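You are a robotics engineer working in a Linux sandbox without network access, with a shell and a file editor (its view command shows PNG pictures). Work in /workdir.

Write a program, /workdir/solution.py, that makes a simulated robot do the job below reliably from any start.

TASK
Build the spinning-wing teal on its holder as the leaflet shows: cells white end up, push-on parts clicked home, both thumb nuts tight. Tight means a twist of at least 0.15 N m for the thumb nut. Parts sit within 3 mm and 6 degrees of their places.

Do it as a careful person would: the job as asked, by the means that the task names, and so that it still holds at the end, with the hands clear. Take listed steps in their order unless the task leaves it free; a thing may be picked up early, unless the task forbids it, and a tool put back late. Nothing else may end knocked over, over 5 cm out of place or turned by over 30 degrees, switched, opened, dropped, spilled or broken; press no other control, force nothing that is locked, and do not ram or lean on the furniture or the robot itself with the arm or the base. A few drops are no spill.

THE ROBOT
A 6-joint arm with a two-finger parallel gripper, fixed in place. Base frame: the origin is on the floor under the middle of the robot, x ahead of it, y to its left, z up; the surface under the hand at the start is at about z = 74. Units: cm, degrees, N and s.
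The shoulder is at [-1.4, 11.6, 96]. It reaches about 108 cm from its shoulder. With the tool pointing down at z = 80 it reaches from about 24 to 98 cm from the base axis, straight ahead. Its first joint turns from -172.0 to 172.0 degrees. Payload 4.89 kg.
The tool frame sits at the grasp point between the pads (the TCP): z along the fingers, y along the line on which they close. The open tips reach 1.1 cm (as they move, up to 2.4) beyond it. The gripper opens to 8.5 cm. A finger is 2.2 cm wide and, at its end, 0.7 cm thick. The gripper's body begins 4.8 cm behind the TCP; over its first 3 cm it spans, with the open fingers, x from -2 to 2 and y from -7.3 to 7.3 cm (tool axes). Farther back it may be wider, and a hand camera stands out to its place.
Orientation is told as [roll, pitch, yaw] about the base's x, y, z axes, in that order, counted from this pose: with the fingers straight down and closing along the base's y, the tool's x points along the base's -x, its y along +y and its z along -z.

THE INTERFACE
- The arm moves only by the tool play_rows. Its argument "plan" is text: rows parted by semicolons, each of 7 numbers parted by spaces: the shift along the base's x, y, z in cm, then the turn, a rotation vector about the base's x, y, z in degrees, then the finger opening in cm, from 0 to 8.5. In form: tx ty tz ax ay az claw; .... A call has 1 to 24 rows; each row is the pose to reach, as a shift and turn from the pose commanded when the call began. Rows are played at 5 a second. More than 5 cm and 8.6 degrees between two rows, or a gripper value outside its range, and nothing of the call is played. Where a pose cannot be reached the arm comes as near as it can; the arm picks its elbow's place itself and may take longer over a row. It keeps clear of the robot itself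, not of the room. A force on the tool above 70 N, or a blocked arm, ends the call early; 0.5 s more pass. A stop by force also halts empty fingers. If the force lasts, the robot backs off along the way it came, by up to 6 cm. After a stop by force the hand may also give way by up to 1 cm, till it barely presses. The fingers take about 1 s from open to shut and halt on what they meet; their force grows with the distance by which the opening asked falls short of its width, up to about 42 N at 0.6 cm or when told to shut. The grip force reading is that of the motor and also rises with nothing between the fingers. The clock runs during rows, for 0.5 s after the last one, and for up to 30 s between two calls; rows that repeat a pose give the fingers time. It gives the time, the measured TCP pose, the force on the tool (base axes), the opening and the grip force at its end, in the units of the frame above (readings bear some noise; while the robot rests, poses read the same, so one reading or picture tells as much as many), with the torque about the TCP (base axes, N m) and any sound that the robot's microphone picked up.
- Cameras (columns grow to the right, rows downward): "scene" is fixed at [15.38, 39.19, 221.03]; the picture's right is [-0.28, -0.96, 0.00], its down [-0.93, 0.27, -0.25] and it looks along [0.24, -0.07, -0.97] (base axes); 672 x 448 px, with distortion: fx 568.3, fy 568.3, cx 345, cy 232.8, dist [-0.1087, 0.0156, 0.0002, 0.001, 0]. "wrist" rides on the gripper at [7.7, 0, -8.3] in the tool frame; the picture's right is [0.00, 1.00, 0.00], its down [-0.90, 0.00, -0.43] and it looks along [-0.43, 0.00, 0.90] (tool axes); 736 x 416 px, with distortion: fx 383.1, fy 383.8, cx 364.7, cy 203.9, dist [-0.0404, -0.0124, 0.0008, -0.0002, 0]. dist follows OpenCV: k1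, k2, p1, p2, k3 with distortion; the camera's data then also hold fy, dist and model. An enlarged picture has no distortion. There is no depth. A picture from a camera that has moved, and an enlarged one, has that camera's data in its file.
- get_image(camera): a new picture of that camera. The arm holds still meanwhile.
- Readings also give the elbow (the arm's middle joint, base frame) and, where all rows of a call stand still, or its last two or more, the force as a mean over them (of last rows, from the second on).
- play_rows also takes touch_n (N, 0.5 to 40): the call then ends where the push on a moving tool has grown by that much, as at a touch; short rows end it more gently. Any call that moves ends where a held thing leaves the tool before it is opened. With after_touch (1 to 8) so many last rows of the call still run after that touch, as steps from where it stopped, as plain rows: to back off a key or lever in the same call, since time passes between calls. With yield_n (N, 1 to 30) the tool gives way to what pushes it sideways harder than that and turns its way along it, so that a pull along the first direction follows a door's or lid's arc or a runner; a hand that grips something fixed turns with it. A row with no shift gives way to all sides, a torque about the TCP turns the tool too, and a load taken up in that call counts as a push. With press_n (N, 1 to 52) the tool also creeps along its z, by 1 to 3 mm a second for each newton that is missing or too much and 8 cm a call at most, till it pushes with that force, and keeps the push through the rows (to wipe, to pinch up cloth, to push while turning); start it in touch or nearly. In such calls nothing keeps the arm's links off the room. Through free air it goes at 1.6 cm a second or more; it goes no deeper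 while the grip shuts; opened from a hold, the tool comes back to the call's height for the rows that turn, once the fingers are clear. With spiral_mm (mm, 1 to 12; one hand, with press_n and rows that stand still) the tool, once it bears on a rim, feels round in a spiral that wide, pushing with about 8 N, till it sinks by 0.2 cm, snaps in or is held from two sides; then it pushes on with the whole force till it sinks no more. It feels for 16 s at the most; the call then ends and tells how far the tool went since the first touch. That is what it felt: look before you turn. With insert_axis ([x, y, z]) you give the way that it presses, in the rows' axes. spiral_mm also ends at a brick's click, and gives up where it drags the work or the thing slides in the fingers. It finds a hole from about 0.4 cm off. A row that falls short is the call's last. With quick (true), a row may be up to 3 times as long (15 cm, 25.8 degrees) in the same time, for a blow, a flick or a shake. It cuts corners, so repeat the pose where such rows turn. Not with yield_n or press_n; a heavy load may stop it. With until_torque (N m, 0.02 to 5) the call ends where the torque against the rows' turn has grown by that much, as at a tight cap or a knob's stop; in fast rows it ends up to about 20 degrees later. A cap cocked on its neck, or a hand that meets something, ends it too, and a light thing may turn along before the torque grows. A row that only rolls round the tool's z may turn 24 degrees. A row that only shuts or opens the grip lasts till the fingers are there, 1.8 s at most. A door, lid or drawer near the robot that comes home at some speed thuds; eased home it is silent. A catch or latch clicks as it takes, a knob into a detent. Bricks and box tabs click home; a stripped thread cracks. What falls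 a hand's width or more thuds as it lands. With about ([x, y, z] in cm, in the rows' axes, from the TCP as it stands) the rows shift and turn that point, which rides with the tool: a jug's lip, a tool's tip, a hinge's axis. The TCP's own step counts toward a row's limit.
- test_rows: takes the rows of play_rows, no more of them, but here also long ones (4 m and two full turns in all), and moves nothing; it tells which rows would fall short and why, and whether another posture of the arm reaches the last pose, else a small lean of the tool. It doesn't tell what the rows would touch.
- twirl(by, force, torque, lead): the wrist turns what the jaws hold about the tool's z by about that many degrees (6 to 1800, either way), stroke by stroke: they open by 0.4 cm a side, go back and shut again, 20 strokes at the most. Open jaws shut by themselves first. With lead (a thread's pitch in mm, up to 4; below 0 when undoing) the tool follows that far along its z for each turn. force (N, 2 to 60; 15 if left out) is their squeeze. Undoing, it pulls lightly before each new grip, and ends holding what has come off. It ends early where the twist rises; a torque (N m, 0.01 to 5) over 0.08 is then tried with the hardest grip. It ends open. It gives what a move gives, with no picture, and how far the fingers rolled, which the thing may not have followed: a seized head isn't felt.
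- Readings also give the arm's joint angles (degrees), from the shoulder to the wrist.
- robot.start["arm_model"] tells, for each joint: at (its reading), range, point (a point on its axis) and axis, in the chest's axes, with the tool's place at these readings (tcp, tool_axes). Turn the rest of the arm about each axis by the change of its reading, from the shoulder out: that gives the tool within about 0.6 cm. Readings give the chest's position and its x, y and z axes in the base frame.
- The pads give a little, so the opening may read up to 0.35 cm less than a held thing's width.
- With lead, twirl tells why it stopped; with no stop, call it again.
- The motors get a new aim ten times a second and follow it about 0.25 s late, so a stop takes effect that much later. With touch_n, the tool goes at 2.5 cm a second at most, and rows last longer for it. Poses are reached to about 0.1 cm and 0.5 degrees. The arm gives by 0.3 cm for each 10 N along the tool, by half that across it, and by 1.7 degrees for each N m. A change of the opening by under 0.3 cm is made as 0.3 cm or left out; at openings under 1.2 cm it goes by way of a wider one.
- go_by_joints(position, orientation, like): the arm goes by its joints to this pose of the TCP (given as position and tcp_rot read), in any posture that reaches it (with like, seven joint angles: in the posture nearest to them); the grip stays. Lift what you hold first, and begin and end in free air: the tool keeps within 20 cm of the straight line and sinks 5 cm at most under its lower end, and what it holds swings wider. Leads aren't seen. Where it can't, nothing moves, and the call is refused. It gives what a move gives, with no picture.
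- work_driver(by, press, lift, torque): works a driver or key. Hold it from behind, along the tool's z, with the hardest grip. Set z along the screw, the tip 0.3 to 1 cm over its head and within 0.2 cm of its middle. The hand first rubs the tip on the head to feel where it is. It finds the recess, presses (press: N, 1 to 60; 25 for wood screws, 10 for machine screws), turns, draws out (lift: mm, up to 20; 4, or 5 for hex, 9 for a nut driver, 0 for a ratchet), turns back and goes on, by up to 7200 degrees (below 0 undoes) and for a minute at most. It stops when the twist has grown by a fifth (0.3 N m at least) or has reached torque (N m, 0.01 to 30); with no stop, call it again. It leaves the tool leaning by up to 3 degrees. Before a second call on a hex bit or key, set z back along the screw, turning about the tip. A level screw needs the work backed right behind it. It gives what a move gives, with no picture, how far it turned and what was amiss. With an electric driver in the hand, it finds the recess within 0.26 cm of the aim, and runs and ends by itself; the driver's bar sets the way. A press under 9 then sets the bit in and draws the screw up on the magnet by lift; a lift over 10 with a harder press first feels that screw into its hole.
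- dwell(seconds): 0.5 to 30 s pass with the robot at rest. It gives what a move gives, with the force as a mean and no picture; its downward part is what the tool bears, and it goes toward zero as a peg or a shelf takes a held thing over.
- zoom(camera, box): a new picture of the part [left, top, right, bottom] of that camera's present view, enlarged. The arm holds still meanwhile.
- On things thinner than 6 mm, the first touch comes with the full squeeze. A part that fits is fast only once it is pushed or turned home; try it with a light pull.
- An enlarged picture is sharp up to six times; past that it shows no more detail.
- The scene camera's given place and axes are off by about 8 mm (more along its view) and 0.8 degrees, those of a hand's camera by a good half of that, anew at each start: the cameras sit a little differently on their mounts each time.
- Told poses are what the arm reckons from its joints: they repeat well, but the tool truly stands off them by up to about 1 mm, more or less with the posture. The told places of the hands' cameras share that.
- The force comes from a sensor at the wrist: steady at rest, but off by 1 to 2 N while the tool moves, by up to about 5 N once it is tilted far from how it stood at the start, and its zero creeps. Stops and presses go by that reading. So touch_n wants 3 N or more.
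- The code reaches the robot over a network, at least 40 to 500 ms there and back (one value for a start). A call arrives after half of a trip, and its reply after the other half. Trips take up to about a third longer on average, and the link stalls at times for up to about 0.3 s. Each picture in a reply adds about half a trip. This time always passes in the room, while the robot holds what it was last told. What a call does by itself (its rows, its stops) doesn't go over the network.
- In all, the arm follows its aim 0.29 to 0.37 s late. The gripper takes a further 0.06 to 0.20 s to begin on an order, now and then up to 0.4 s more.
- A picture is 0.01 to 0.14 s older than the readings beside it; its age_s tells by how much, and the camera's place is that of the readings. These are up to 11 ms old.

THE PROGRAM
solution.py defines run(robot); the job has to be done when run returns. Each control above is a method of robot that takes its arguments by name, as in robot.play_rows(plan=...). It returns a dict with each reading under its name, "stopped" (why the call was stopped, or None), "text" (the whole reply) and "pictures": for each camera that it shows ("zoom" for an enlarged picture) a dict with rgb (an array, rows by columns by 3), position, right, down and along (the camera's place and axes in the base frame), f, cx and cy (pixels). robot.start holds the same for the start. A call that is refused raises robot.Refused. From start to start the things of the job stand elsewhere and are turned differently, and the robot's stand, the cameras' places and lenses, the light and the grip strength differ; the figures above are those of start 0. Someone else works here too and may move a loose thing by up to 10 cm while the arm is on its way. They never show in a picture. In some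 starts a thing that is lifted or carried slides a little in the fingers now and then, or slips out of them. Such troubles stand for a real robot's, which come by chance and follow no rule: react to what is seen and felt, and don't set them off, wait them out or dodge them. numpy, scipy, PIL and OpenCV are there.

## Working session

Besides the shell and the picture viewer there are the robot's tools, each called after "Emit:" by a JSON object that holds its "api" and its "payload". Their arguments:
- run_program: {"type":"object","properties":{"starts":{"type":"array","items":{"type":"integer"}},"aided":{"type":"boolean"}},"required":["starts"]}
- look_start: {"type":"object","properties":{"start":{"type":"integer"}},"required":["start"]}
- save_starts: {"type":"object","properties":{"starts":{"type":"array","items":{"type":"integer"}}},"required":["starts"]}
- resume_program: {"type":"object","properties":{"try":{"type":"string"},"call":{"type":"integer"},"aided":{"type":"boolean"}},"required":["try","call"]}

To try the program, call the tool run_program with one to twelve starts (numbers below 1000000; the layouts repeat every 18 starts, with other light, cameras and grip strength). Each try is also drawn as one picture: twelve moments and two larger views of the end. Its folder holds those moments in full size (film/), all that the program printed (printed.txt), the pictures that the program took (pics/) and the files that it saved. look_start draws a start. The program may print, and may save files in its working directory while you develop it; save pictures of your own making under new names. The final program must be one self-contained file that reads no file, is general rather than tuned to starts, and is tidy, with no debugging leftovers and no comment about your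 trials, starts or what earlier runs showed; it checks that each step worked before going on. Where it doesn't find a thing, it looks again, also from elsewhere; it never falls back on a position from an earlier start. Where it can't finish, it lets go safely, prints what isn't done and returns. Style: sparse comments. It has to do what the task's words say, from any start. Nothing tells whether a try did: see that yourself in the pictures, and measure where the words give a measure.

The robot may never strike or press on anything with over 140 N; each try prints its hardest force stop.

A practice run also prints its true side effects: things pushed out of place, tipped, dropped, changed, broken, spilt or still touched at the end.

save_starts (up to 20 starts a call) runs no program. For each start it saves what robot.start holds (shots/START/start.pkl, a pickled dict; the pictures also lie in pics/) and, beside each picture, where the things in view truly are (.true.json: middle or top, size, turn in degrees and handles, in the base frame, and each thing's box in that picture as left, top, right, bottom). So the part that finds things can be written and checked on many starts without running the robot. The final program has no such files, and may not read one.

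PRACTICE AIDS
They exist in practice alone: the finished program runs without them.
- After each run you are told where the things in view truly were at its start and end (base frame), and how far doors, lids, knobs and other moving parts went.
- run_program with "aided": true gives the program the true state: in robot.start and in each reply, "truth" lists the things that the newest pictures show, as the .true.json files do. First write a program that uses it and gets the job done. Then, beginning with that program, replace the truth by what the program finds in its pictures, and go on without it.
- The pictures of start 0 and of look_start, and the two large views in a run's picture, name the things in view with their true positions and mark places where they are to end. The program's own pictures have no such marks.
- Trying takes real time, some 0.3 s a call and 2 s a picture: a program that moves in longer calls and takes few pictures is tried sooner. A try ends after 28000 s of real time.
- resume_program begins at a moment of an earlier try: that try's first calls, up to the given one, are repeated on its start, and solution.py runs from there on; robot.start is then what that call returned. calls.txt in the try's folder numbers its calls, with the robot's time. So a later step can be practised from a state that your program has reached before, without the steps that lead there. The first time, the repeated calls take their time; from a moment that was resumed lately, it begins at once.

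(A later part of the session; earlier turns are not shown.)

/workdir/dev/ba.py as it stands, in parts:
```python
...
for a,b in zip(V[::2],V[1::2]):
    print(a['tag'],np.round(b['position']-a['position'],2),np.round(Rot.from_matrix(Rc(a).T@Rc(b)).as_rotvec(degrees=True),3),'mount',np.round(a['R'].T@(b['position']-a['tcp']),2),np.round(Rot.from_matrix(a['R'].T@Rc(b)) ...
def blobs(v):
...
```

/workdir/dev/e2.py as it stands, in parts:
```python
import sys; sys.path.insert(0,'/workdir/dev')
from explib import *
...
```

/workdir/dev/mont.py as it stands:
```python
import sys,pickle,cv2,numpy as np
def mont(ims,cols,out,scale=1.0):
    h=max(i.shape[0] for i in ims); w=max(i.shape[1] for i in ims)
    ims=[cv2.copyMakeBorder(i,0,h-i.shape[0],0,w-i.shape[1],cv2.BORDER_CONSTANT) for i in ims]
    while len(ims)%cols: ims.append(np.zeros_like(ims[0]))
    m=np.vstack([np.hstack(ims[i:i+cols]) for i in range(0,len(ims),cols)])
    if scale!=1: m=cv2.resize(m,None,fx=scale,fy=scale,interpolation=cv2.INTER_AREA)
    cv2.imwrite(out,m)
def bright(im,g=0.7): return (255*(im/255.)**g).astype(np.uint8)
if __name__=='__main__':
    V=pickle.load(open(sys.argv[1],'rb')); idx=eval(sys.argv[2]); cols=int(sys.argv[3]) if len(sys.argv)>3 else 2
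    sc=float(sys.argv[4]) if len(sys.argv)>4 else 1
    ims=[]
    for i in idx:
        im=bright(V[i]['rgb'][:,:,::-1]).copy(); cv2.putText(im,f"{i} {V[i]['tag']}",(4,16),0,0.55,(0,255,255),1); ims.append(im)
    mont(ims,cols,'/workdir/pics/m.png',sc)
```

```bash
cd /workdir; cat > dev/geo.py <<'EOF'
import numpy as np
import cv2
from scipy.spatial import ConvexHull
from scipy.spatial.transform import Rotation

UP = np.array([0.0, 0.0, 1.0])


def unit(v):
    v = np.asarray(v, float)
    return v / np.maximum(np.linalg.norm(v, axis=-1, keepdims=True), 1e-12)


def shift(x=0.0, y=0.0, z=0.0):
    T = np.eye(4)
    T[:3, 3] = x, y, z
    return T


def turn(axis, deg):
    T = np.eye(4)
    axis = np.eye(3)['xyz'.index(axis)] if isinstance(axis, str) else unit(axis)
    T[:3, :3] = Rotation.from_rotvec(axis * deg, degrees=True).as_matrix()
    return T


def twist(v):
    T = shift(*v[:3])
    T[:3, :3] = Rotation.from_rotvec(v[3:]).as_matrix()
    return T


def inv(T):
    return np.linalg.inv(T)


def apply(T, P):
    return np.asarray(P, float) @ T[:3, :3].T + T[:3, 3]


def rotvec(T):
    return Rotation.from_matrix(T[:3, :3]).as_rotvec(degrees=True)


def heading(v):
    return np.degrees(np.arctan2(v[1], v[0]))


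def wrap(deg):
    return (deg + 180.0) % 360.0 - 180.0


def ring(x, y, z, r, n=20):
    a = 2 * np.pi * np.arange(n) / n
    return np.column_stack([x + r * np.cos(a), y + r * np.sin(a), np.full(n, float(z))])


def rect(x0, x1, y0, y1, z):
    return np.array([(x0, y0, z), (x1, y0, z), (x1, y1, z), (x0, y1, z)], float)


def mirrored(half, z):
    """A closed outline from its half on the +y side."""
    pts = list(half) + [(x, -y) for x, y in reversed(half) if y != 0]
    return np.array([(x, y, z) for x, y in pts], float)


def box(x0, x1, y0, y1, z0, z1, c=0.0):
    if c == 0:
        return np.vstack([rect(x0, x1, y0, y1, z0), rect(x0, x1, y0, y1, z1)])
    return np.vstack([box(x0, x1, y0 + c, y1 - c, z0 + c, z1 - c), box(x0 + c, x1 - c, y0, y1, z0 + c, z1 - c),
                      box(x0 + c, x1 - c, y0 + c, y1 - c, z0, z1)])


def lathe(x, y, *profile):
    """A round solid from (z, radius) pairs."""
    return np.vstack([ring(x, y, z, r) for z, r in profile])


class Shape:
    """The edges of a part, and the convex solids that can hide them."""

    def __init__(self):
        self.vertices, self.edges, self.solids = np.zeros((0, 3)), [], []
        self.samples = {}

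    def solid(self, pts, edges=True, crease=35.0, floor=-np.inf):
        hull = ConvexHull(pts)
        planes = hull.equations
        self.solids.append(np.unique(planes.round(6), axis=0))
        base, self.vertices = len(self.vertices), np.vstack([self.vertices, pts])
        for f, others in enumerate(hull.neighbors if edges else []):
            for k, g in enumerate(others):
                bend = planes[f, :3] @ planes[g, :3]
                i, j = np.delete(hull.simplices[f], k)
                if f < g and bend < 0.9999 and max(pts[i, 2], pts[j, 2]) > floor:
                    self.edges.append((base + i, base + j, *planes[f, :3], *planes[g, :3],
                                       bend > np.cos(np.radians(crease))))
        return self

    def line(self, pts, normal=UP, closed=True):
        base, self.vertices = len(self.vertices), np.vstack([self.vertices, pts])
        for i in range(len(pts) - (not closed)):
            self.edges.append((base + i, base + (i + 1) % len(pts), *normal, *normal, False))
        return self

    def sampled(self, step):
        if step not in self.samples:
            E = np.array(self.edges, float)
            ends = E[:, :2].astype(int)
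            length = np.linalg.norm(self.vertices[ends[:, 1]] - self.vertices[ends[:, 0]], axis=1)
            count = np.maximum(1, np.round(length / step)).astype(int)
            e = np.repeat(np.arange(len(E)), count)
            t = np.concatenate([(np.arange(n) + 0.5) / n for n in count])
            self.samples[step] = (ends[e], t[:, None], E[e, 2:5], E[e, 5:8], E[e, 8] > 0,
                                  np.minimum(1.0, length / count / step)[e])
        return self.samples[step]

    def hides(self, eye, P, margin=-0.02):
        hidden = np.zeros(len(P), bool)
        for planes in self.solids:
            a = P @ planes[:, :3].T + planes[:, 3] - margin
            b = planes[:, :3] @ eye + planes[:, 3] - margin
            with np.errstate(divide='ignore', invalid='ignore'):
                s = a / (a - b)
            enter = np.where((a > 0) & (b <= 0), s, 0).max(1)
            leave = np.where((a <= 0) & (b > 0), s, 1).min(1)
            hidden |= (enter < leave) & ~((a > 0) & (b > 0)).any(1)
        return hidden

    def visible(self, eye, step):
        """Points, directions and weights of the edges that show from eye, with their sample numbers."""
        ends, t, n1, n2, smooth, weight = self.sampled(step)
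        a, b = self.vertices[ends[:, 0]], self.vertices[ends[:, 1]]
        P = a + t * (b - a)
        sight = unit(eye - P)
        f1, f2 = (sight * n1).sum(1), (sight * n2).sum(1)
        k = np.flatnonzero(np.where(smooth, f1 * f2 < 0, np.maximum(f1, f2) > 0.1))
        k = k[~self.hides(eye, P[k])]
        return P[k], unit(b - a)[k], weight[k], k


class View:
    """A picture without distortion, with the pose of the tool that carried the camera."""

    def __init__(self, pic, tool, mount, blockers=()):
        self.rgb, self.f, self.centre = pic['rgb'], pic['f'], np.array([pic['cx'], pic['cy']])
        self.tool, self.mount, self.blockers = tool, mount, list(blockers)
        self.size = np.array(self.rgb.shape[1::-1])
        self.tone = cv2.GaussianBlur(np.sqrt(self.rgb.astype(np.float32) / 255 + 0.02), (0, 0), 0.9)

    @property
    def camera(self):
        return self.tool @ self.mount

    def project(self, P):
        Q = apply(inv(self.camera), P)
        return self.f * Q[..., :2] / np.maximum(Q[..., 2:], 0.5) + self.centre

    def on_plane(self, uv, z):
        uv = np.asarray(uv, float)
        C = self.camera
        ray = np.concatenate([(uv - self.centre) / self.f, np.ones(uv.shape[:-1] + (1,))], -1) @ C[:3, :3].T
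        return C[:3, 3] + ray * (z - C[2, 3]) / np.minimum(ray[..., 2:], -1e-3)

    def outline(self, shape, pose, step):
        """The shape's edge points in view: own frame, pixel, normal in the picture, weight, pixels per cm."""
        eye = self.camera[:3, 3]
        P, D, w, k = shape.visible(apply(inv(pose), eye), step)
        W = apply(pose, P)
        uv = self.project(W)
        scale = self.f / np.linalg.norm(W - eye, axis=1)
        d = (self.project(apply(pose, P + 0.01 * D)) - uv) * 100
        ok = ((uv > 5) & (uv < self.size - 6)).all(1) & (np.linalg.norm(d, axis=1) > 0.25 * scale)
        for other, at in self.blockers:
            if other is not shape:
                ok[ok] = ~other.hides(apply(inv(at), eye), apply(inv(at), W[ok]), 0.05)
        return P[ok], uv[ok], unit(d[ok])[:, ::-1] * [1, -1], w[ok], scale[ok], k[ok]

    def edges_near(self, uv, normal, reach):
        """For each point, the offset along its normal (pixels) and the strength of the likeliest edge."""
        n = int(np.ceil(reach)) + 2
        offs = np.arange(-n, n + 1, dtype=float)
        along = normal[:, ::-1] * [1, -1]
        profile = 0
        for side in (-2, 0, 2):
            xy = ((uv + side * along)[:, None] + offs[:, None] * normal[:, None]).astype(np.float32)
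            profile = profile + cv2.remap(self.tone, xy[..., 0], xy[..., 1], cv2.INTER_LINEAR,
                                          borderMode=cv2.BORDER_REPLICATE) / 3
        g = np.linalg.norm(profile[:, 2:] - profile[:, :-2], axis=2)
        mid, offs = g[:, 1:-1], offs[2:-2]
        peak = (mid >= g[:, :-2]) & (mid >= g[:, 2:])
        best = (peak * np.minimum(mid, 0.15) * np.exp(-(offs / reach) ** 2)).argmax(1)
        i = np.arange(len(uv))
        lo, top, hi = g[i, best], g[i, best + 1], g[i, best + 2]
        sub = np.clip(0.5 * (hi - lo) / np.maximum(2 * top - lo - hi, 1e-6), -0.5, 0.5)
        return offs[best] + sub, top * peak[i, best]
EOF
cat > dev/learn.py <<'EOF'
import sys; sys.path.insert(0,'/workdir/dev')
import pickle
from geo import *
from mont import mont,bright
from scipy.optimize import least_squares
MOUNT=shift(7.7,0,-8.3)@turn('y',-25.5)@turn('z',90)
def tool_of(v,src='tcp'):
    C=np.eye(4); C[:3,:3]=Rotation.from_matrix(np.array([v['right'],v['down'],v['along']]).T).as_matrix(); C[:3,3]=v['position']
    T=C@inv(MOUNT)
    if src=='tcp': T[:3,3]=v['tcp']
    return T
def load(f,idx=None,mount=MOUNT,src='tcp'):
    V=pickle.load(open(f,'rb'))
    out=[]
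    for i in (idx if idx is not None else range(len(V))):
        w=View(V[i],tool_of(V[i],src),mount); w.tag=f"{i} {V[i]['tag']}"; w.gap=V[i]['gap']; out.append(w)
    return out
def overlay(v,items,step=0.08,up=1):
    im=bright(v.rgb[:,:,::-1]).copy()
    if up>1: im=cv2.resize(im,None,fx=up,fy=up,interpolation=cv2.INTER_CUBIC)
    for sh,T in items:
        P,uv,n,w,s,k=v.outline(sh,T,step)
        for p in uv:
            q=np.round((p+0.5)*up-0.5).astype(int); im[q[1],q[0]]=(255,0,255)
    cv2.putText(im,getattr(v,'tag',''),(4,16),0,0.55,(0,255,255),1)
    return im
def ortho(v,T,z,ext,res=40,grid=1):
    xs=np.arange(ext[0],ext[1],1/res); ys=np.arange(ext[3],ext[2],-1/res)
    X,Y=np.meshgrid(xs,ys); uv=v.project(apply(T,np.stack([X,Y,X*0+z],-1))).astype(np.float32)
    im=cv2.remap(bright(v.rgb[:,:,::-1]),uv[...,0],uv[...,1],cv2.INTER_CUBIC); o=im.copy()
    for x in np.arange(np.ceil(ext[0]/grid)*grid,ext[1],grid):
        u=int(round((x-ext[0])*res)); cv2.line(o,(u,0),(u,im.shape[0]),(255,255,0),1); cv2.putText(im,'%g'%x,(u+1,10),0,0.35,(0,0,255),1)
    for y in np.arange(np.ceil(ext[2]/grid)*grid,ext[3],grid):
        u=int(round((ext[3]-y)*res)); cv2.line(o,(0,u),(im.shape[1],u),(255,255,0),1); cv2.putText(im,'%g'%y,(1,u-2),0,0.35,(0,0,255),1)
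    return cv2.addWeighted(im,0.75,o,0.25,0)
def tri(obs,T=np.eye(4)):
    A=np.zeros((3,3));b=np.zeros(3); Ps=[]
    for v,uv in obs:
        C=v.camera; r=unit(C[:3,:3]@np.r_[(np.array(uv)-v.centre)/v.f,1]); P=np.eye(3)-np.outer(r,r); A+=P; b+=P@C[:3,3]; Ps.append((P,C[:3,3]))
    X=np.linalg.solve(A,b)
    return np.round(apply(inv(T),X),2),round(max(np.linalg.norm(P@(X-c)) for P,c in Ps),2)
class Light(Shape):
    def solid(s,pts,**k): s.vertices=np.vstack([s.vertices,pts]); return s
def learn(make,par,free,views,posef,mountf=None,reaches=(0.4,0.25,0.15,0.1,0.06,0.05),step=0.15,per_view=0.0,quiet=False):
    """make(par,cls)->shape; posef(par)->T. optimises par[free]; per_view: sigma (cm) of extra view shifts"""
    par=dict(par); nv=len(views); ex=np.zeros((nv,3)); tools=[v.tool.copy() for v in views]
    for reach in reaches:
        sh=make(par,Shape); T=posef(par); M=[]
        for v in views:
            if mountf: v.mount=mountf(par)
            Tv=T if not getattr(v,'in_hand',0) else v.tool@T
            P,uv,n,w,s,k=v.outline(sh,Tv,step)
            if len(P)==0: M.append(None); continue
            d,g=v.edges_near(uv,n,max(2.5,reach*np.median(s)))
            ends,t=sh.sampled(step)[:2]; ok=g>0.02
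            M.append((ends[k][ok],t[k][ok],(uv+d[:,None]*n)[ok],n[ok],s[ok],(np.minimum(g/0.08,1)*w)[ok]))
        def res(x,raw=False):
            p=dict(par); p.update(zip(free,x)); Vx=make(p,Light).vertices; T=posef(p); out=[]
            e=x[len(free):].reshape(-1,3) if per_view else ex
            for v,m,t0,ei in zip(views,M,tools,e):
                if m is None: continue
                if mountf: v.mount=mountf(p)
                v.tool=shift(*ei)@t0
                ends,t,tg,n,s,w=m; P=Vx[ends[:,0]]*(1-t)+Vx[ends[:,1]]*t
                Tv=T if not getattr(v,'in_hand',0) else v.tool@T
                r=((v.project(apply(Tv,P))-tg)*n).sum(1)/s
                c=reach/3
                out.append(r if raw else np.sqrt(w)*np.sign(r)*c*np.sqrt(np.log1p((r/c)**2)))
            if raw: return out
            out.append(0.02*(x[:len(free)]-x0[:len(free)]))
            if per_view: out.append(e.ravel()*0.06/per_view)
            return np.concatenate(out)
        x0=np.array([par[k] for k in free],float)
        if per_view: x0=np.r_[x0,ex.ravel()]
        sol=least_squares(res,x0,max_nfev=8,x_scale='jac'); R=res(sol.x,True)
        par.update(zip(free,sol.x))
        if per_view: ex=sol.x[len(free):].reshape(-1,3)
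    if not quiet:
        print({k:round(float(par[k]),3) for k in free}); print('median abs res mm',[round(10*float(np.median(abs(r))),2) for r in R])
        if per_view: print('view shifts mm',np.round(10*ex,1).tolist())
    return par
def planar(p): return shift(p['X'],p['Y'],p['Z'])@turn('z',p['A'])
def full(p): return planar(p)@turn('y',p.get('B',0))@turn('x',p.get('C',0))
def mountf(p): return MOUNT@twist(np.array([p['mx'],p['my'],p['mz'],*np.radians([p['ma'],p['mb'],p['mc']])]))
EOF
cat > dev/l_holder.py <<'EOF'
from learn import *
def make(p,S):
    s=S()
    s.solid(box(-p['L'],p['L'],-p['W'],p['W'],0,p['h'],p['c']),floor=0.15)
    s.solid(box(p['u0'],p['u1'],-p['uw'],p['uw'],p['uz0'],p['uz1'],p['c']))
    for a in (-1,1):
        for b in (-1,1): s.line(ring(a*p['sx'],b*p['sy'],p['sz'],p['sr']))
    x,w,t=p['px'],p['pw'],p['pt']
    s.solid(np.vstack([box(x-w,x+w,-w,w,p['uz1'],p['pz0']),rect(x-t,x+t,-t,t,p['pz1'])]),floor=p['uz1']+.1)
    s.solid(lathe(p['qx'],0,(p['uz1'],p['qr']),(p['qz0'],p['qr']),(p['qz1'],p['qt'])),floor=p['uz1']+.1)
    return s
par=dict(X=62.15,Y=19.6,Z=74,A=180,L=7.5,W=4,h=.5,c=.08,u0=-4.1,u1=5.5,uw=2.2,uz0=3.5,uz1=4,sx=6.55,sy=3.05,sz=.6,sr=.42,px=2.1,pw=.75,pt=.5,pz0=4.9,pz1=5.2,qx=-2.8,qr=.4,qz0=5,qz1=5.25,qt=.22,mx=0,my=0,mz=0,ma=0,mb=0,mc=0)
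if __name__=='__main__':
  for src in ('tcp','cam'):
    V=load('/workdir/runs/004_start0/views.pkl',range(1,20,2),src=src)
    p=learn(make,par,'X Y A mx my mz ma mb mc uz1 u0 u1 uw pz1 px qx'.split(),V,planar,mountf,reaches=(.6,.4,.3,.2))
    p=learn(make,p,[k for k in par],V,planar,mountf,reaches=(.3,.2,.15,.1,.06))
    if src=='tcp': mont([overlay(V[i],[(make(p,Shape),planar(p))]) for i in (0,2,7,8)],2,'/workdir/pics/m.png'); pickle.dump(p,open('/workdir/dev/holder.pkl','wb'))
  print([np.round(tool_of(v,'cam')[:3,3]-v['tcp'],2).tolist() for v in pickle.load(open('/workdir/runs/004_start0/views.pkl','rb'))[1::2]])
EOF
cd dev; time python3 l_holder.py
```

```text
{'X': 61.788, 'Y': 19.026, 'A': 180.31, 'mx': -0.517, 'my': 0.041, 'mz': 0.353, 'ma': 0.519, 'mb': 0.104, 'mc': -0.484, 'uz1': 4.076, 'u0': -4.438, 'u1': 5.376, 'uw': 2.184, 'pz1': 5.155, 'px': 2.008, 'qx': -2.915}
median abs res mm [0.4, 0.46, 0.39, 0.38, 0.39, 0.4, 0.43, 0.45, 0.49, 0.44]
{'X': 61.796, 'Y': 19.031, 'Z': 73.745, 'A': 180.23, 'L': 7.504, 'W': 4.007, 'h': 0.58, 'c': 0.0, 'u0': -4.446, 'u1': 5.371, 'uw': 2.102, 'uz0': 3.673, 'uz1': 4.274, 'sx': 6.496, 'sy': 2.998, 'sz': 0.795, 'sr': 0.411, 'px': 2.007, 'pw': 0.798, 'pt': 0.627, 'pz0': 4.898, 'pz1': 5.208, 'qx': -2.994, 'qr': 0.235, 'qz0': 5.375, 'qz1': 5.142, 'qt': 0.25, 'mx': -0.517, 'my': 0.034, 'mz': 0.273, 'ma': 0.595, 'mb': 0.104, 'mc': -0.389}
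median abs res mm [0.05, 0.12, 0.2, 0.12, 0.05, 0.21, 0.09, 0.21, 0.08, 0.05]
{'X': 61.882, 'Y': 19.12, 'A': 180.034, 'mx': -0.483, 'my': 0.038, 'mz': 0.382, 'ma': 0.55, 'mb': 0.03, 'mc': -0.218, 'uz1': 4.096, 'u0': -4.447, 'u1': 5.377, 'uw': 2.18, 'pz1': 5.175, 'px': 2.0, 'qx': -2.883}
median abs res mm [0.4, 0.41, 0.39, 0.4, 0.36, 0.4, 0.42, 0.48, 0.43, 0.43]
{'X': 61.89, 'Y': 19.124, 'Z': 73.859, 'A': 180.018, 'L': 7.505, 'W': 4.005, 'h': 0.517, 'c': 0.0, 'u0': -4.45, 'u1': 5.361, 'uw': 2.101, 'uz0': 3.62, 'uz1': 4.2, 'sx': 6.493, 'sy': 2.997, 'sz': 0.736, 'sr': 0.412, 'px': 2.003, 'pw': 0.797, 'pt': 0.627, 'pz0': 4.872, 'pz1': 5.141, 'qx': -2.99, 'qr': 0.233, 'qz0': 5.351, 'qz1': 5.077, 'qt': 0.25, 'mx': -0.483, 'my': 0.034, 'mz': 0.268, 'ma': 0.591, 'mb': 0.03, 'mc': -0.188}
median abs res mm [0.07, 0.09, 0.17, 0.13, 0.05, 0.13, 0.11, 0.19, 0.13, 0.05]
[[0.07, 0.09, 0.05], [0.12, 0.1, 0.06], [0.08, 0.09, 0.05], [0.08, 0.1, 0.04], [0.11, 0.1, 0.03], [0.1, 0.1, 0.04], [0.08, 0.1, -0.0], [0.14, 0.1, 0.03], [0.11, 0.11, 0.01], [0.1, 0.12, 0.04]]
real	0m13.646s
user	0m25.062s
sys	0m0.219s
```

View /workdir/pics/m.png

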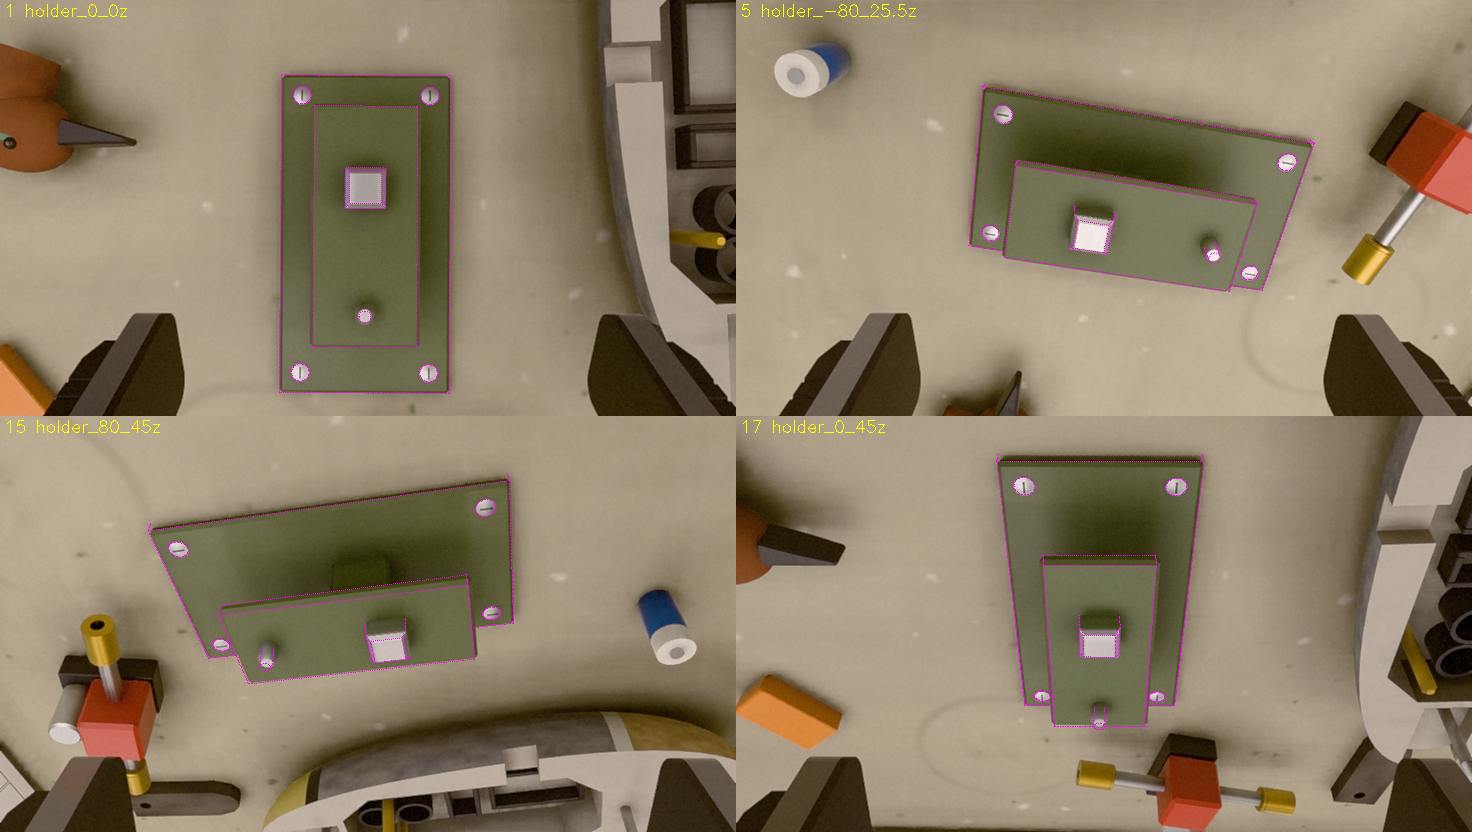

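```bash
cd /workdir/dev; cat > common0.py <<'EOF'
from learn import *
MP=dict(mx=-0.50,my=0.035,mz=0.27,ma=0.59,mb=0.06,mc=-0.25)
M0=mountf(MP)
V=load('/workdir/runs/005_start0/views.pkl',mount=M0,src='cam')
EOF
cat > t1.py <<'EOF'
from common0 import *
T=shift(55.8,34.7,74)@turn('z',-178)
print('stud front',tri([(V[0],(566,200)),(V[5],(537,291)),(V[8],(370,153)),(V[10],(219,297))],T))
print('stud rear',tri([(V[0],(106,217)),(V[5],(145,279)),(V[8],(378,387)),(V[10],(615,267))],T))
print('pin',tri([(V[0],(227,151)),(V[5],(235,201)),(V[8],(330,309))],T))
print('notch',tri([(V[0],(422,76)),(V[5],(428,114)),(V[8],(252,175))],T))
print('cav',tri([(V[0],(455,123)),(V[5],(473,150)),(V[8],(294,150))],T))
print('frame',tri([(V[0],(365,245)),(V[5],(369,200)),(V[8],(407,194))],T))
mont([ortho(V[0],T,4.4,(-14.5,14.5,-6,6),46)],1,'/workdir/pics/m.png')
EOF
python3 t1.py
```

```text
stud front (array([ 6.5 , -0.07,  8.79]), np.float64(0.07))
stud rear (array([-10.04,  -0.22,   7.68]), np.float64(0.07))
pin (array([-5.94,  2.3 ,  5.5 ]), np.float64(0.06))
notch (array([2.15, 5.5 , 4.06]), np.float64(0.06))
cav (array([3.74, 3.44, 4.16]), np.float64(0.34))
frame (array([-0.47, -1.86,  2.22]), np.float64(0.12))
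```

View /workdir/pics/m.png

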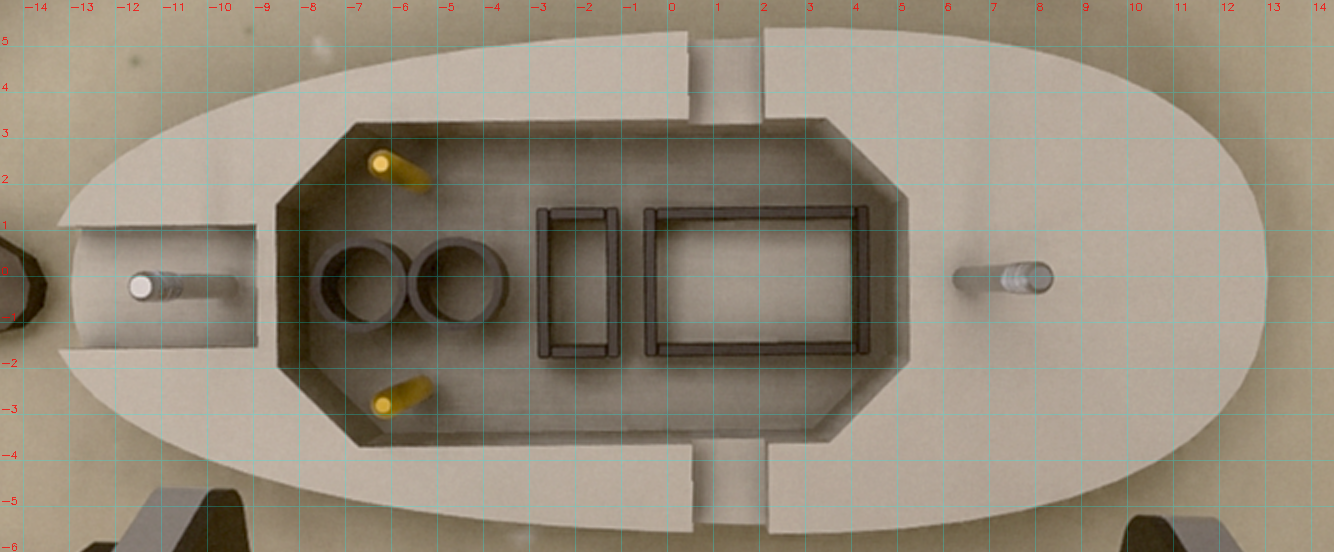

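```bash
cd /workdir/dev; cat >> geo.py <<'EOF'


def hull_line(radii, z, x0=0.0, stretch=2.4, n=64):
    """A smooth symmetric outline from radii at even angles, nose to tail."""
    a = np.linspace(0, np.pi, len(radii))
    t = np.linspace(-np.pi, np.pi, n, endpoint=False)
    r = CubicSpline(a, radii, bc_type='clamped')(abs(t))
    return np.column_stack([x0 + stretch * r * np.cos(t), r * np.sin(t), np.full(n, float(z))])
EOF
sed -i 's/^from scipy.spatial import ConvexHull/from scipy.interpolate import CubicSpline\nfrom scipy.spatial import ConvexHull/' geo.py
cat > l_belly.py <<'EOF'
from common0 import *
def make(p,S):
    s=S(); h=p['h']
    o=hull_line([p['r%d'%i] for i in range(9)],h)
    for a,b in ((2,15),(18,46),(49,62)): s.line(o[a:b+1],closed=False)
    a,b,w,c=p['c0'],p['c1'],p['cw'],p['cc']
    n0,n1=p['n0'],p['n1']
    for g in (1,-1):
        s.line(np.array([(b,0,h),(b,g*(w-c),h),(b-c,g*w,h),(n1,g*w,h),(n1,g*5.4,h)]),closed=False)
        s.line(np.array([(a,0,h),(a,g*(w-c),h),(a+c,g*w,h),(n0,g*w,h),(n0,g*5.4,h)]),closed=False)
        s.line(np.array([(p['t0'],0,h),(p['t0'],g*p['tw'],h),(-13.2,g*p['tw'],h)]),closed=False)
        s.line(np.array([(n0,g*w,p['nz']),(n1,g*w,p['nz'])]),closed=False)
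        s.solid(box(-9,n0,g*w,g*(w+1),1,h),edges=False); s.solid(box(n1,6,g*w,g*(w+1),1,h),edges=False)
        s.solid(lathe(p['px'],g*p['py'],(p['fz'],p['pr']),(p['pz0'],p['pr']),(p['pz1'],p['pt'])),floor=2,crease=50)
    s.solid(box(b,9,-4,4,1,h),edges=False); s.solid(box(-9,a,-2,2,1,h),edges=False)
    for x,z,zb in ((p['fx'],p['fzt'],h),(p['rx'],p['rzt'],p['tz'])):
        s.solid(lathe(x,0,(zb,p['sr']),(z-p['sc'],p['sr']),(z,p['st'])),floor=zb+.1,crease=30)
    s.line(np.array([(-11,p['tw'],p['tz']),(-12.5,p['tw'],p['tz'])]),normal=(0,-1,0),closed=False)
    s.line(np.array([(-11,-p['tw'],p['tz']),(-12.5,-p['tw'],p['tz'])]),normal=(0,1,0),closed=False)
    for k in 'ms':
        x0,x1,y,t,z=p[k+'0'],p[k+'1'],p[k+'w'],p['wall'],p[k+'z']
        for bx in ((x0-t,x0,-y-t,y+t),(x1,x1+t,-y-t,y+t),(x0,x1,y,y+t),(x0,x1,-y-t,-y)): s.solid(box(*bx,p['fz'],z))
    for x in (p['k0'],p['k1']):
        s.line(ring(x,0,p['kz'],p['ki'])); s.line(ring(x,0,p['kz'],p['ko']))
    return s
par=dict(X=55.8,Y=34.7,Z=74,A=-177.5,h=4.05,c0=-8.6,c1=5.35,cw=3.55,cc=1.8,n0=.5,n1=2.15,nz=2.9,t0=-9.05,tw=1.36,tz=3.1,px=-5.95,py=2.5,fz=1.2,pr=.25,pz0=5.3,pz1=5.5,pt=.15,fx=6.5,fzt=8.85,rx=-10.04,rzt=7.7,sr=.3,sc=.15,st=.2,m0=-.25,m1=4.5,mw=1.47,wall=.3,mz=2.2,s0=-2.8,s1=-1.45,sw=1.47,sz=2.3,k0=-4.8,k1=-7.1,kz=2.5,ki=.87,ko=1.1,
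 r0=5.52,r1=5.7,r2=5.75,r3=5.6,r4=5.48,r5=5.38,r6=5.35,r7=5.5,r8=5.75)
if __name__=='__main__':
    U=V[0:14]
    T=shift(55.8,34.7,74)@turn('z',-178)
    p=learn(make,par,'X Y A h'.split(),U,planar,reaches=(.4,.25))
    p=learn(make,p,[k for k in par if k not in('X','Z','pz0','sc')],U,planar,reaches=(.35,.2,.12,.08,.06),per_view=0.03,step=.25)
    pickle.dump(p,open('belly.pkl','wb'))
    mont([overlay(U[i],[(make(p,Shape),planar(p))]) for i in (0,3,6,7,8,13)],2,'/workdir/pics/m.png')
EOF
time python3 l_belly.py
cat > t1.py <<'EOF'
from common0 import *
T=shift(73.6,50.7,74)@turn('z',172)
print('hole front',tri([(V[14],(240,243)),(V[19],(510,169)),(V[18],(399,86)),(V[22],(502,210))],T))
print('hole rear',tri([(V[14],(575,123)),(V[19],(148,219)),(V[22],(176,164))],T))
print('peg',tri([(V[14],(173,259)),(V[19],(600,155)),(V[22],(569,203))],T))
print('step',tri([(V[14],(235,160)),(V[19],(484,265)),(V[18],(486,128))],T))
mont([ortho(V[19],T,3.6,(-14.5,14.5,-6,6),46),ortho(V[19],T,6.4,(-8,8,-2,2),46)],1,'/workdir/pics/m1.png')
EOF
python3 t1.py
```

```text
{'X': 55.768, 'Y': 34.806, 'A': -177.421, 'h': 4.058}
median abs res mm [0.36, 0.33, 0.3, 0.3, 0.42, 0.46, 0.38, 0.43, 0.39, 0.47, 0.51, 0.53, 0.48, 0.54]
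{'Y': 34.815, 'A': -177.413, 'h': 4.032, 'c0': -8.634, 'c1': 5.322, 'cw': 3.58, 'cc': 1.792, 'n0': 0.494, 'n1': 2.183, 'nz': 3.18, 't0': -9.065, 'tw': 1.36, 'tz': 3.09, 'px': -5.957, 'py': 2.503, 'fz': 1.445, 'pr': 0.301, 'pz1': 5.647, 'pt': 0.156, 'fx': 6.539, 'fzt': 8.932, 'rx': -10.044, 'rzt': 7.744, 'sr': 0.271, 'st': 0.194, 'm0': -0.276, 'm1': 4.539, 'mw': 1.49, 'wall': 0.258, 'mz': 2.302, 's0': -2.812, 's1': -1.431, 'sw': 1.535, 'sz': 2.259, 'k0': -4.75, 'k1': -6.953, 'kz': 2.979, 'ki': 0.995, 'ko': 0.995, 'r0': 5.51, 'r1': 5.74, 'r2': 6.075, 'r3': 5.92, 'r4': 5.514, 'r5': 5.5, 'r6': 5.688, 'r7': 5.805, 'r8': 5.738}
median abs res mm [0.08, 0.06, 0.07, 0.08, 0.09, 0.11, 0.07, 0.09, 0.09, 0.08, 0.09, 0.06, 0.06, 0.09]
view shifts mm [[-0.1, -0.0, 0.0], [0.1, -0.1, -0.1], [0.1, -0.1, -0.1], [0.1, -0.1, -0.2], [-0.0, 0.0, 0.2], [-0.2, 0.0, 0.3], [-0.0, -0.1, 0.1], [0.0, 0.0, 0.2], [0.1, 0.1, -0.0], [0.0, 0.0, -0.1], [-0.0, 0.0, -0.1], [-0.0, 0.1, -0.2], [-0.1, 0.0, -0.3], [0.1, 0.0, 0.1]]
hole front (array([ 6.75, -0.11,  3.64]), np.float64(0.02))
hole rear (array([-9.83, -0.22,  2.45]), np.float64(0.03))
peg (array([10.58, -0.07,  2.87]), np.float64(0.07))
step (array([ 5.2 , -4.16,  3.67]), np.float64(0.15))
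real	0m14.683s
user	0m22.205s
sys	0m0.392s
```

View /workdir/pics/m.png

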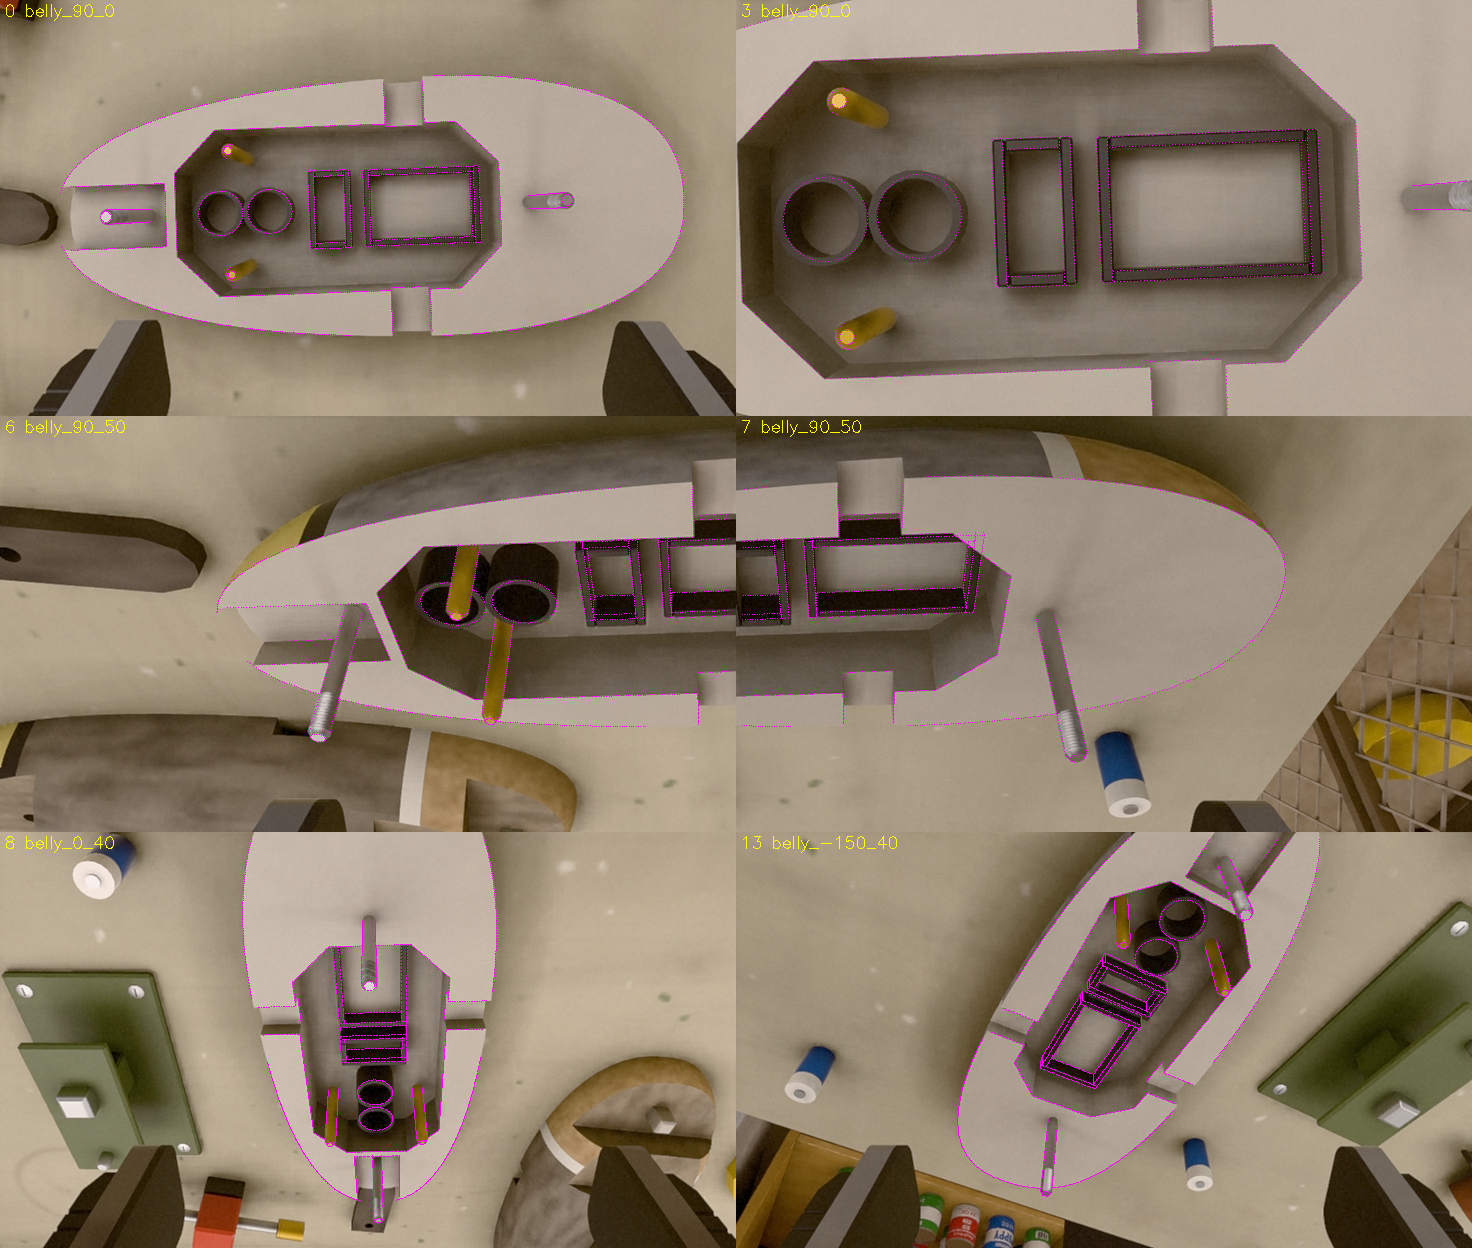

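View /workdir/pics/m1.png

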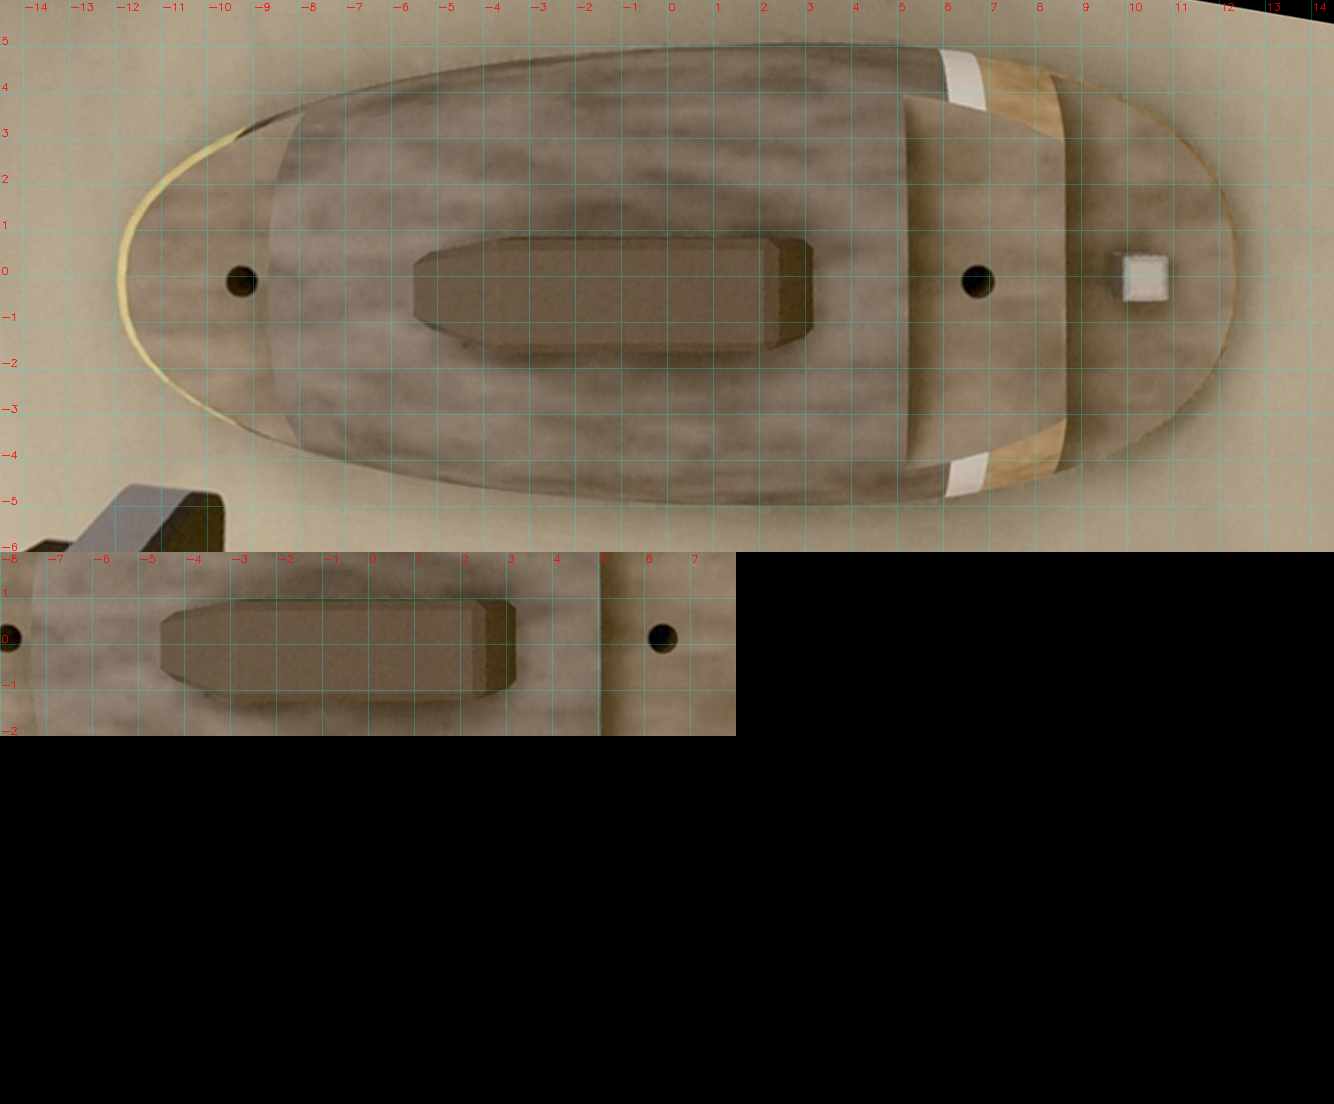

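```bash
cd /workdir/dev; cat > l_small.py <<'EOF'
from common0 import *
import sys
def bridge(p,S):
    s=S(); half=[(p['a'],p['b']),(p['c'],p['d']),(-p['c'],p['d']),(-p['a'],p['b'])]
    s.solid(np.vstack([mirrored(half,p['z0']),mirrored(half,p['h'])]),floor=.2,crease=20)
    for g in (1,-1): s.line(ring(0,g*p['hy'],p['h'],p['hr']))
    s.line(rect(-p['sx'],p['sx'],-p['sy'],p['sy'],p['h']))
    return s
def nut(p,S):
    s=S(); s.solid(lathe(0,0,(p['z0'],p['r']),(p['h'],p['r'])))
    s.line(ring(0,0,p['h'],p['hr'])); return s
def cell(p,S):
    s=S(); s.solid(lathe(0,0,(0,p['r']),(p['w'],p['r'])),floor=.1); s.solid(lathe(0,0,(p['w'],p['r']),(p['h'],p['r'])));s.solid(lathe(0,0,(p['h'],p['b']),(p['t'],p['b'])),floor=3.12); return s
def tail(p,S):
    s=S(); half=[(p['x0'],p['w']),(p['x1'],p['w']),(p['x2'],p['w2']),(p['x3'],p['w3'])]
    s.solid(np.vstack([mirrored(half,0),mirrored(half,p['h'])]),floor=.2)
    s.line(ring(0,0,p['h'],p['hr'])); return s
def motor(p,S):
    s=S(); s.solid(box(p['b0'],p['b1'],-p['bw'],p['bw'],0,p['bh']),floor=.2)
    s.solid(box(p['g0'],p['g1'],-p['gw'],p['gw'],p['bh'],p['gh'],p['gc']))
    s.solid(lathe(p['cx'],0,(p['bh'],p['cr']),(p['ch']-.12,p['cr']),(p['ch'],p['ct'])),floor=p['bh']+.1)
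    for g in (1,-1):
        T=shift(0,0,p['sz'])@turn('x',-90*g)
        s.solid(apply(T,lathe(0,0,(p['gw'],p['sr']),(p['k0'],p['sr']))))
        s.solid(apply(T,lathe(0,0,(p['k0'],p['kr']),(p['k1'],p['kr']))))
        s.line(apply(T,ring(0,0,p['k1'],p['hr'])),normal=(0,g,0))
    return s
def recv(p,S):
    return S().solid(box(-p['l'],p['l'],-p['w'],p['w'],0,p['h'],p['c']),floor=.2)
def wing(p,S):
    s=S(); w=p['w']
    s.solid(box(-p['L'],0,-w,w,-w,w,p['c']))
    s.solid(apply(turn('y',90),lathe(0,0,(0,p['pr']),(p['p0'],p['pr']),(p['p1'],p['pt']))),floor=-9)
    half=[(p['x0'],p['y0']),(p['x1'],p['y1']),(p['x2'],p['y2']),(p['x3'],p['y3']),(p['x4'],0)]
    s.solid(np.vstack([mirrored(half,p['t']),mirrored(half,-p['t'])]))
    s.line(rect(p['g0'],p['g1'],-p['gw'],p['gw'],p['t']))
    return s
J=dict(
bridge=(bridge,dict(X=71.2,Y=62.7,Z=74,A=-67,a=1.8,b=1.2,c=.7,d=3.1,z0=0,h=1.05,hy=2.5,hr=.33,sx=1.55,sy=.35),[25,26,27,28],'Z z0',planar),
nut=(nut,dict(X=47.7,Y=58.5,Z=74,A=0,z0=.35,r=1.16,h=1.5,hr=.32),[29,30,31],'Z A',planar),
cell=(cell,dict(X=43.1,Y=47.4,Z=74,A=0,r=.8,w=2.3,h=3.1,b=.3,t=3.2),[32,33],'Z A',planar),
tail=(tail,dict(X=74.8+2.43,Y=35.1-.34,Z=74,A=-8,x0=.9,w=1.3,x1=-4.4,x2=-5.4,w2=.9,x3=-5.8,w3=.3,h=.9,hr=.35),[34,35,36,37],'Z',planar),
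motor=(motor,dict(X=74.5-.8,Y=23.7+.2,Z=74,A=-14,b0=-1.5,b1=3.1,bw=1.4,bh=1.2,g0=-1.3,g1=1.3,gw=1.3,gh=4.4,gc=.15,cx=2.1,cr=.75,ch=4.1,ct=.63,sz=2.7,sr=.35,k0=4,k1=5.8,kr=.6,hr=.25),[38,39,40,41,42],'Z',planar),
recv=(recv,dict(X=69.7,Y=2.3,Z=74,A=41,l=2.3,w=1.4,h=1.2,c=.1),[43,44,45],'Z',planar),
wing=(wing,dict(X=49.3,Y=-14+8.05,Z=76,A=90,B=0,C=0,w=.7,L=3.6,c=.15,pr=.22,p0=1,p1=1.35,pt=.12,x0=-2.35,y0=1.1,x1=-5.3,y1=3.4,x2=-11,y2=3.8,x3=-15.6,y3=2.4,x4=-17.3,t=.13,g0=-10.5,g1=-6,gw=1.4),[52,53,54,55,56,57,58],'',full))
if __name__=='__main__':
  ims=[]
  for n in sys.argv[1:]:
    mk,par,idx,fix,pf=J[n]; U=[V[i] for i in idx]; print(n)
    p=learn(mk,par,[k for k in 'XYA' if k not in fix.split()],U,pf,reaches=(.4,.25),quiet=True)
    p=learn(mk,p,[k for k in par if k not in fix.split()],U,pf,reaches=(.4,.25,.15,.1,.06,.04),step=.1)
    pickle.dump(p,open(n+'.pkl','wb'))
    ims+=[overlay(v,[(mk(p,Shape),pf(p))],step=.04) for v in (U[-2:] if n!='motor' else U[:3:2])]
  mont(ims,3,'/workdir/pics/m.png',0.7)
EOF
python3 l_small.py bridge nut cell tail motor recv wing
cat > t1.py <<'EOF'
from common0 import *
T=shift(56.7,4.8,75.7)@turn('z',74)
print('eye',tri([(V[46],(339,271)),(V[47],(362,302)),(V[49],(313,253)),(V[51],(389,231))],T))
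print('beak tip',tri([(V[46],(576,256)),(V[47],(571,238)),(V[49],(386,324)),(V[51],(226,265))],T))
print('beak root',tri([(V[46],(429,209)),(V[47],(428,232))],T))
for a in ((253,112),(307,114),(302,161),(245,157)):
    C=V[47].camera; r=C[:3,:3]@np.r_[(np.array(a)-V[47].centre)/V[47].f,1]; o=apply(inv(T),C[:3,3]); r=T[:3,:3].T@r
    print(np.round(o+r*(2.6-o[1])/r[1],2))
mont([ortho(V[46],T,0,(-5,5,-3.5,3.5),70)],1,'/workdir/pics/m1.png')
EOF
python3 t1.py
```

```text
bridge
{'X': 71.295, 'Y': 62.788, 'A': -66.599, 'a': 1.799, 'b': 1.2, 'c': 0.7, 'd': 3.091, 'h': 1.175, 'hy': 2.497, 'hr': 0.336, 'sx': 1.801, 'sy': 0.419}
median abs res mm [0.03, 0.09, 0.04, 0.03]
nut
{'X': 47.787, 'Y': 58.556, 'z0': 0.474, 'r': 1.211, 'h': 1.567, 'hr': 0.329}
median abs res mm [0.13, 0.06, 0.11]
cell
{'X': 43.175, 'Y': 47.458, 'r': 0.829, 'w': 2.466, 'h': 3.33, 'b': 0.348, 't': 3.196}
median abs res mm [0.09, 0.06]
tail
{'X': 77.262, 'Y': 34.927, 'A': -7.648, 'x0': 0.898, 'w': 1.313, 'x1': -4.429, 'x2': -5.42, 'w2': 0.872, 'x3': -5.796, 'w3': 0.297, 'h': 0.947, 'hr': 0.348}
median abs res mm [0.06, 0.23, 0.12, 0.07]
motor
{'X': 73.848, 'Y': 24.004, 'A': -14.147, 'b0': -1.464, 'b1': 3.075, 'bw': 1.389, 'bh': 1.611, 'g0': -1.38, 'g1': 1.403, 'gw': 1.394, 'gh': 4.232, 'gc': 0.001, 'cx': 2.25, 'cr': 0.812, 'ch': 4.031, 'ct': 0.699, 'sz': 2.652, 'sr': 0.392, 'k0': 4.304, 'k1': 6.187, 'kr': 0.685, 'hr': 0.298}
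median abs res mm [0.12, 0.09, 0.14, 0.13, 0.07]
recv
{'X': 69.812, 'Y': 2.485, 'A': 41.539, 'l': 2.131, 'w': 1.252, 'h': 1.102, 'c': -0.132}
median abs res mm [0.22, 0.15, 0.11]
wing
{'X': 49.457, 'Y': -6.089, 'Z': 76.002, 'A': 89.77, 'B': 0.062, 'C': 0.51, 'w': 0.661, 'L': 3.795, 'c': 0.008, 'pr': 0.088, 'p0': 1.007, 'p1': 1.543, 'pt': -0.004, 'x0': -2.613, 'y0': 1.202, 'x1': -5.515, 'y1': 3.408, 'x2': -11.007, 'y2': 3.793, 'x3': -15.497, 'y3': 2.383, 'x4': -17.143, 't': 0.174, 'g0': -10.513, 'g1': -5.986, 'gw': 1.415}
median abs res mm [0.22, 0.21, 0.11, 0.17, 0.08, 0.14, 0.14]
eye (array([-0.37, -1.5 ,  1.55]), np.float64(0.02))
beak tip (array([3.96, 0.05, 0.8 ]), np.float64(0.05))
beak root (array([0.99, 0.12, 0.71]), np.float64(0.01))
[-2.52  2.6  -0.56]
[-1.47  2.6  -0.52]
[-1.53  2.6   0.57]
[-2.61  2.6   0.48]
```

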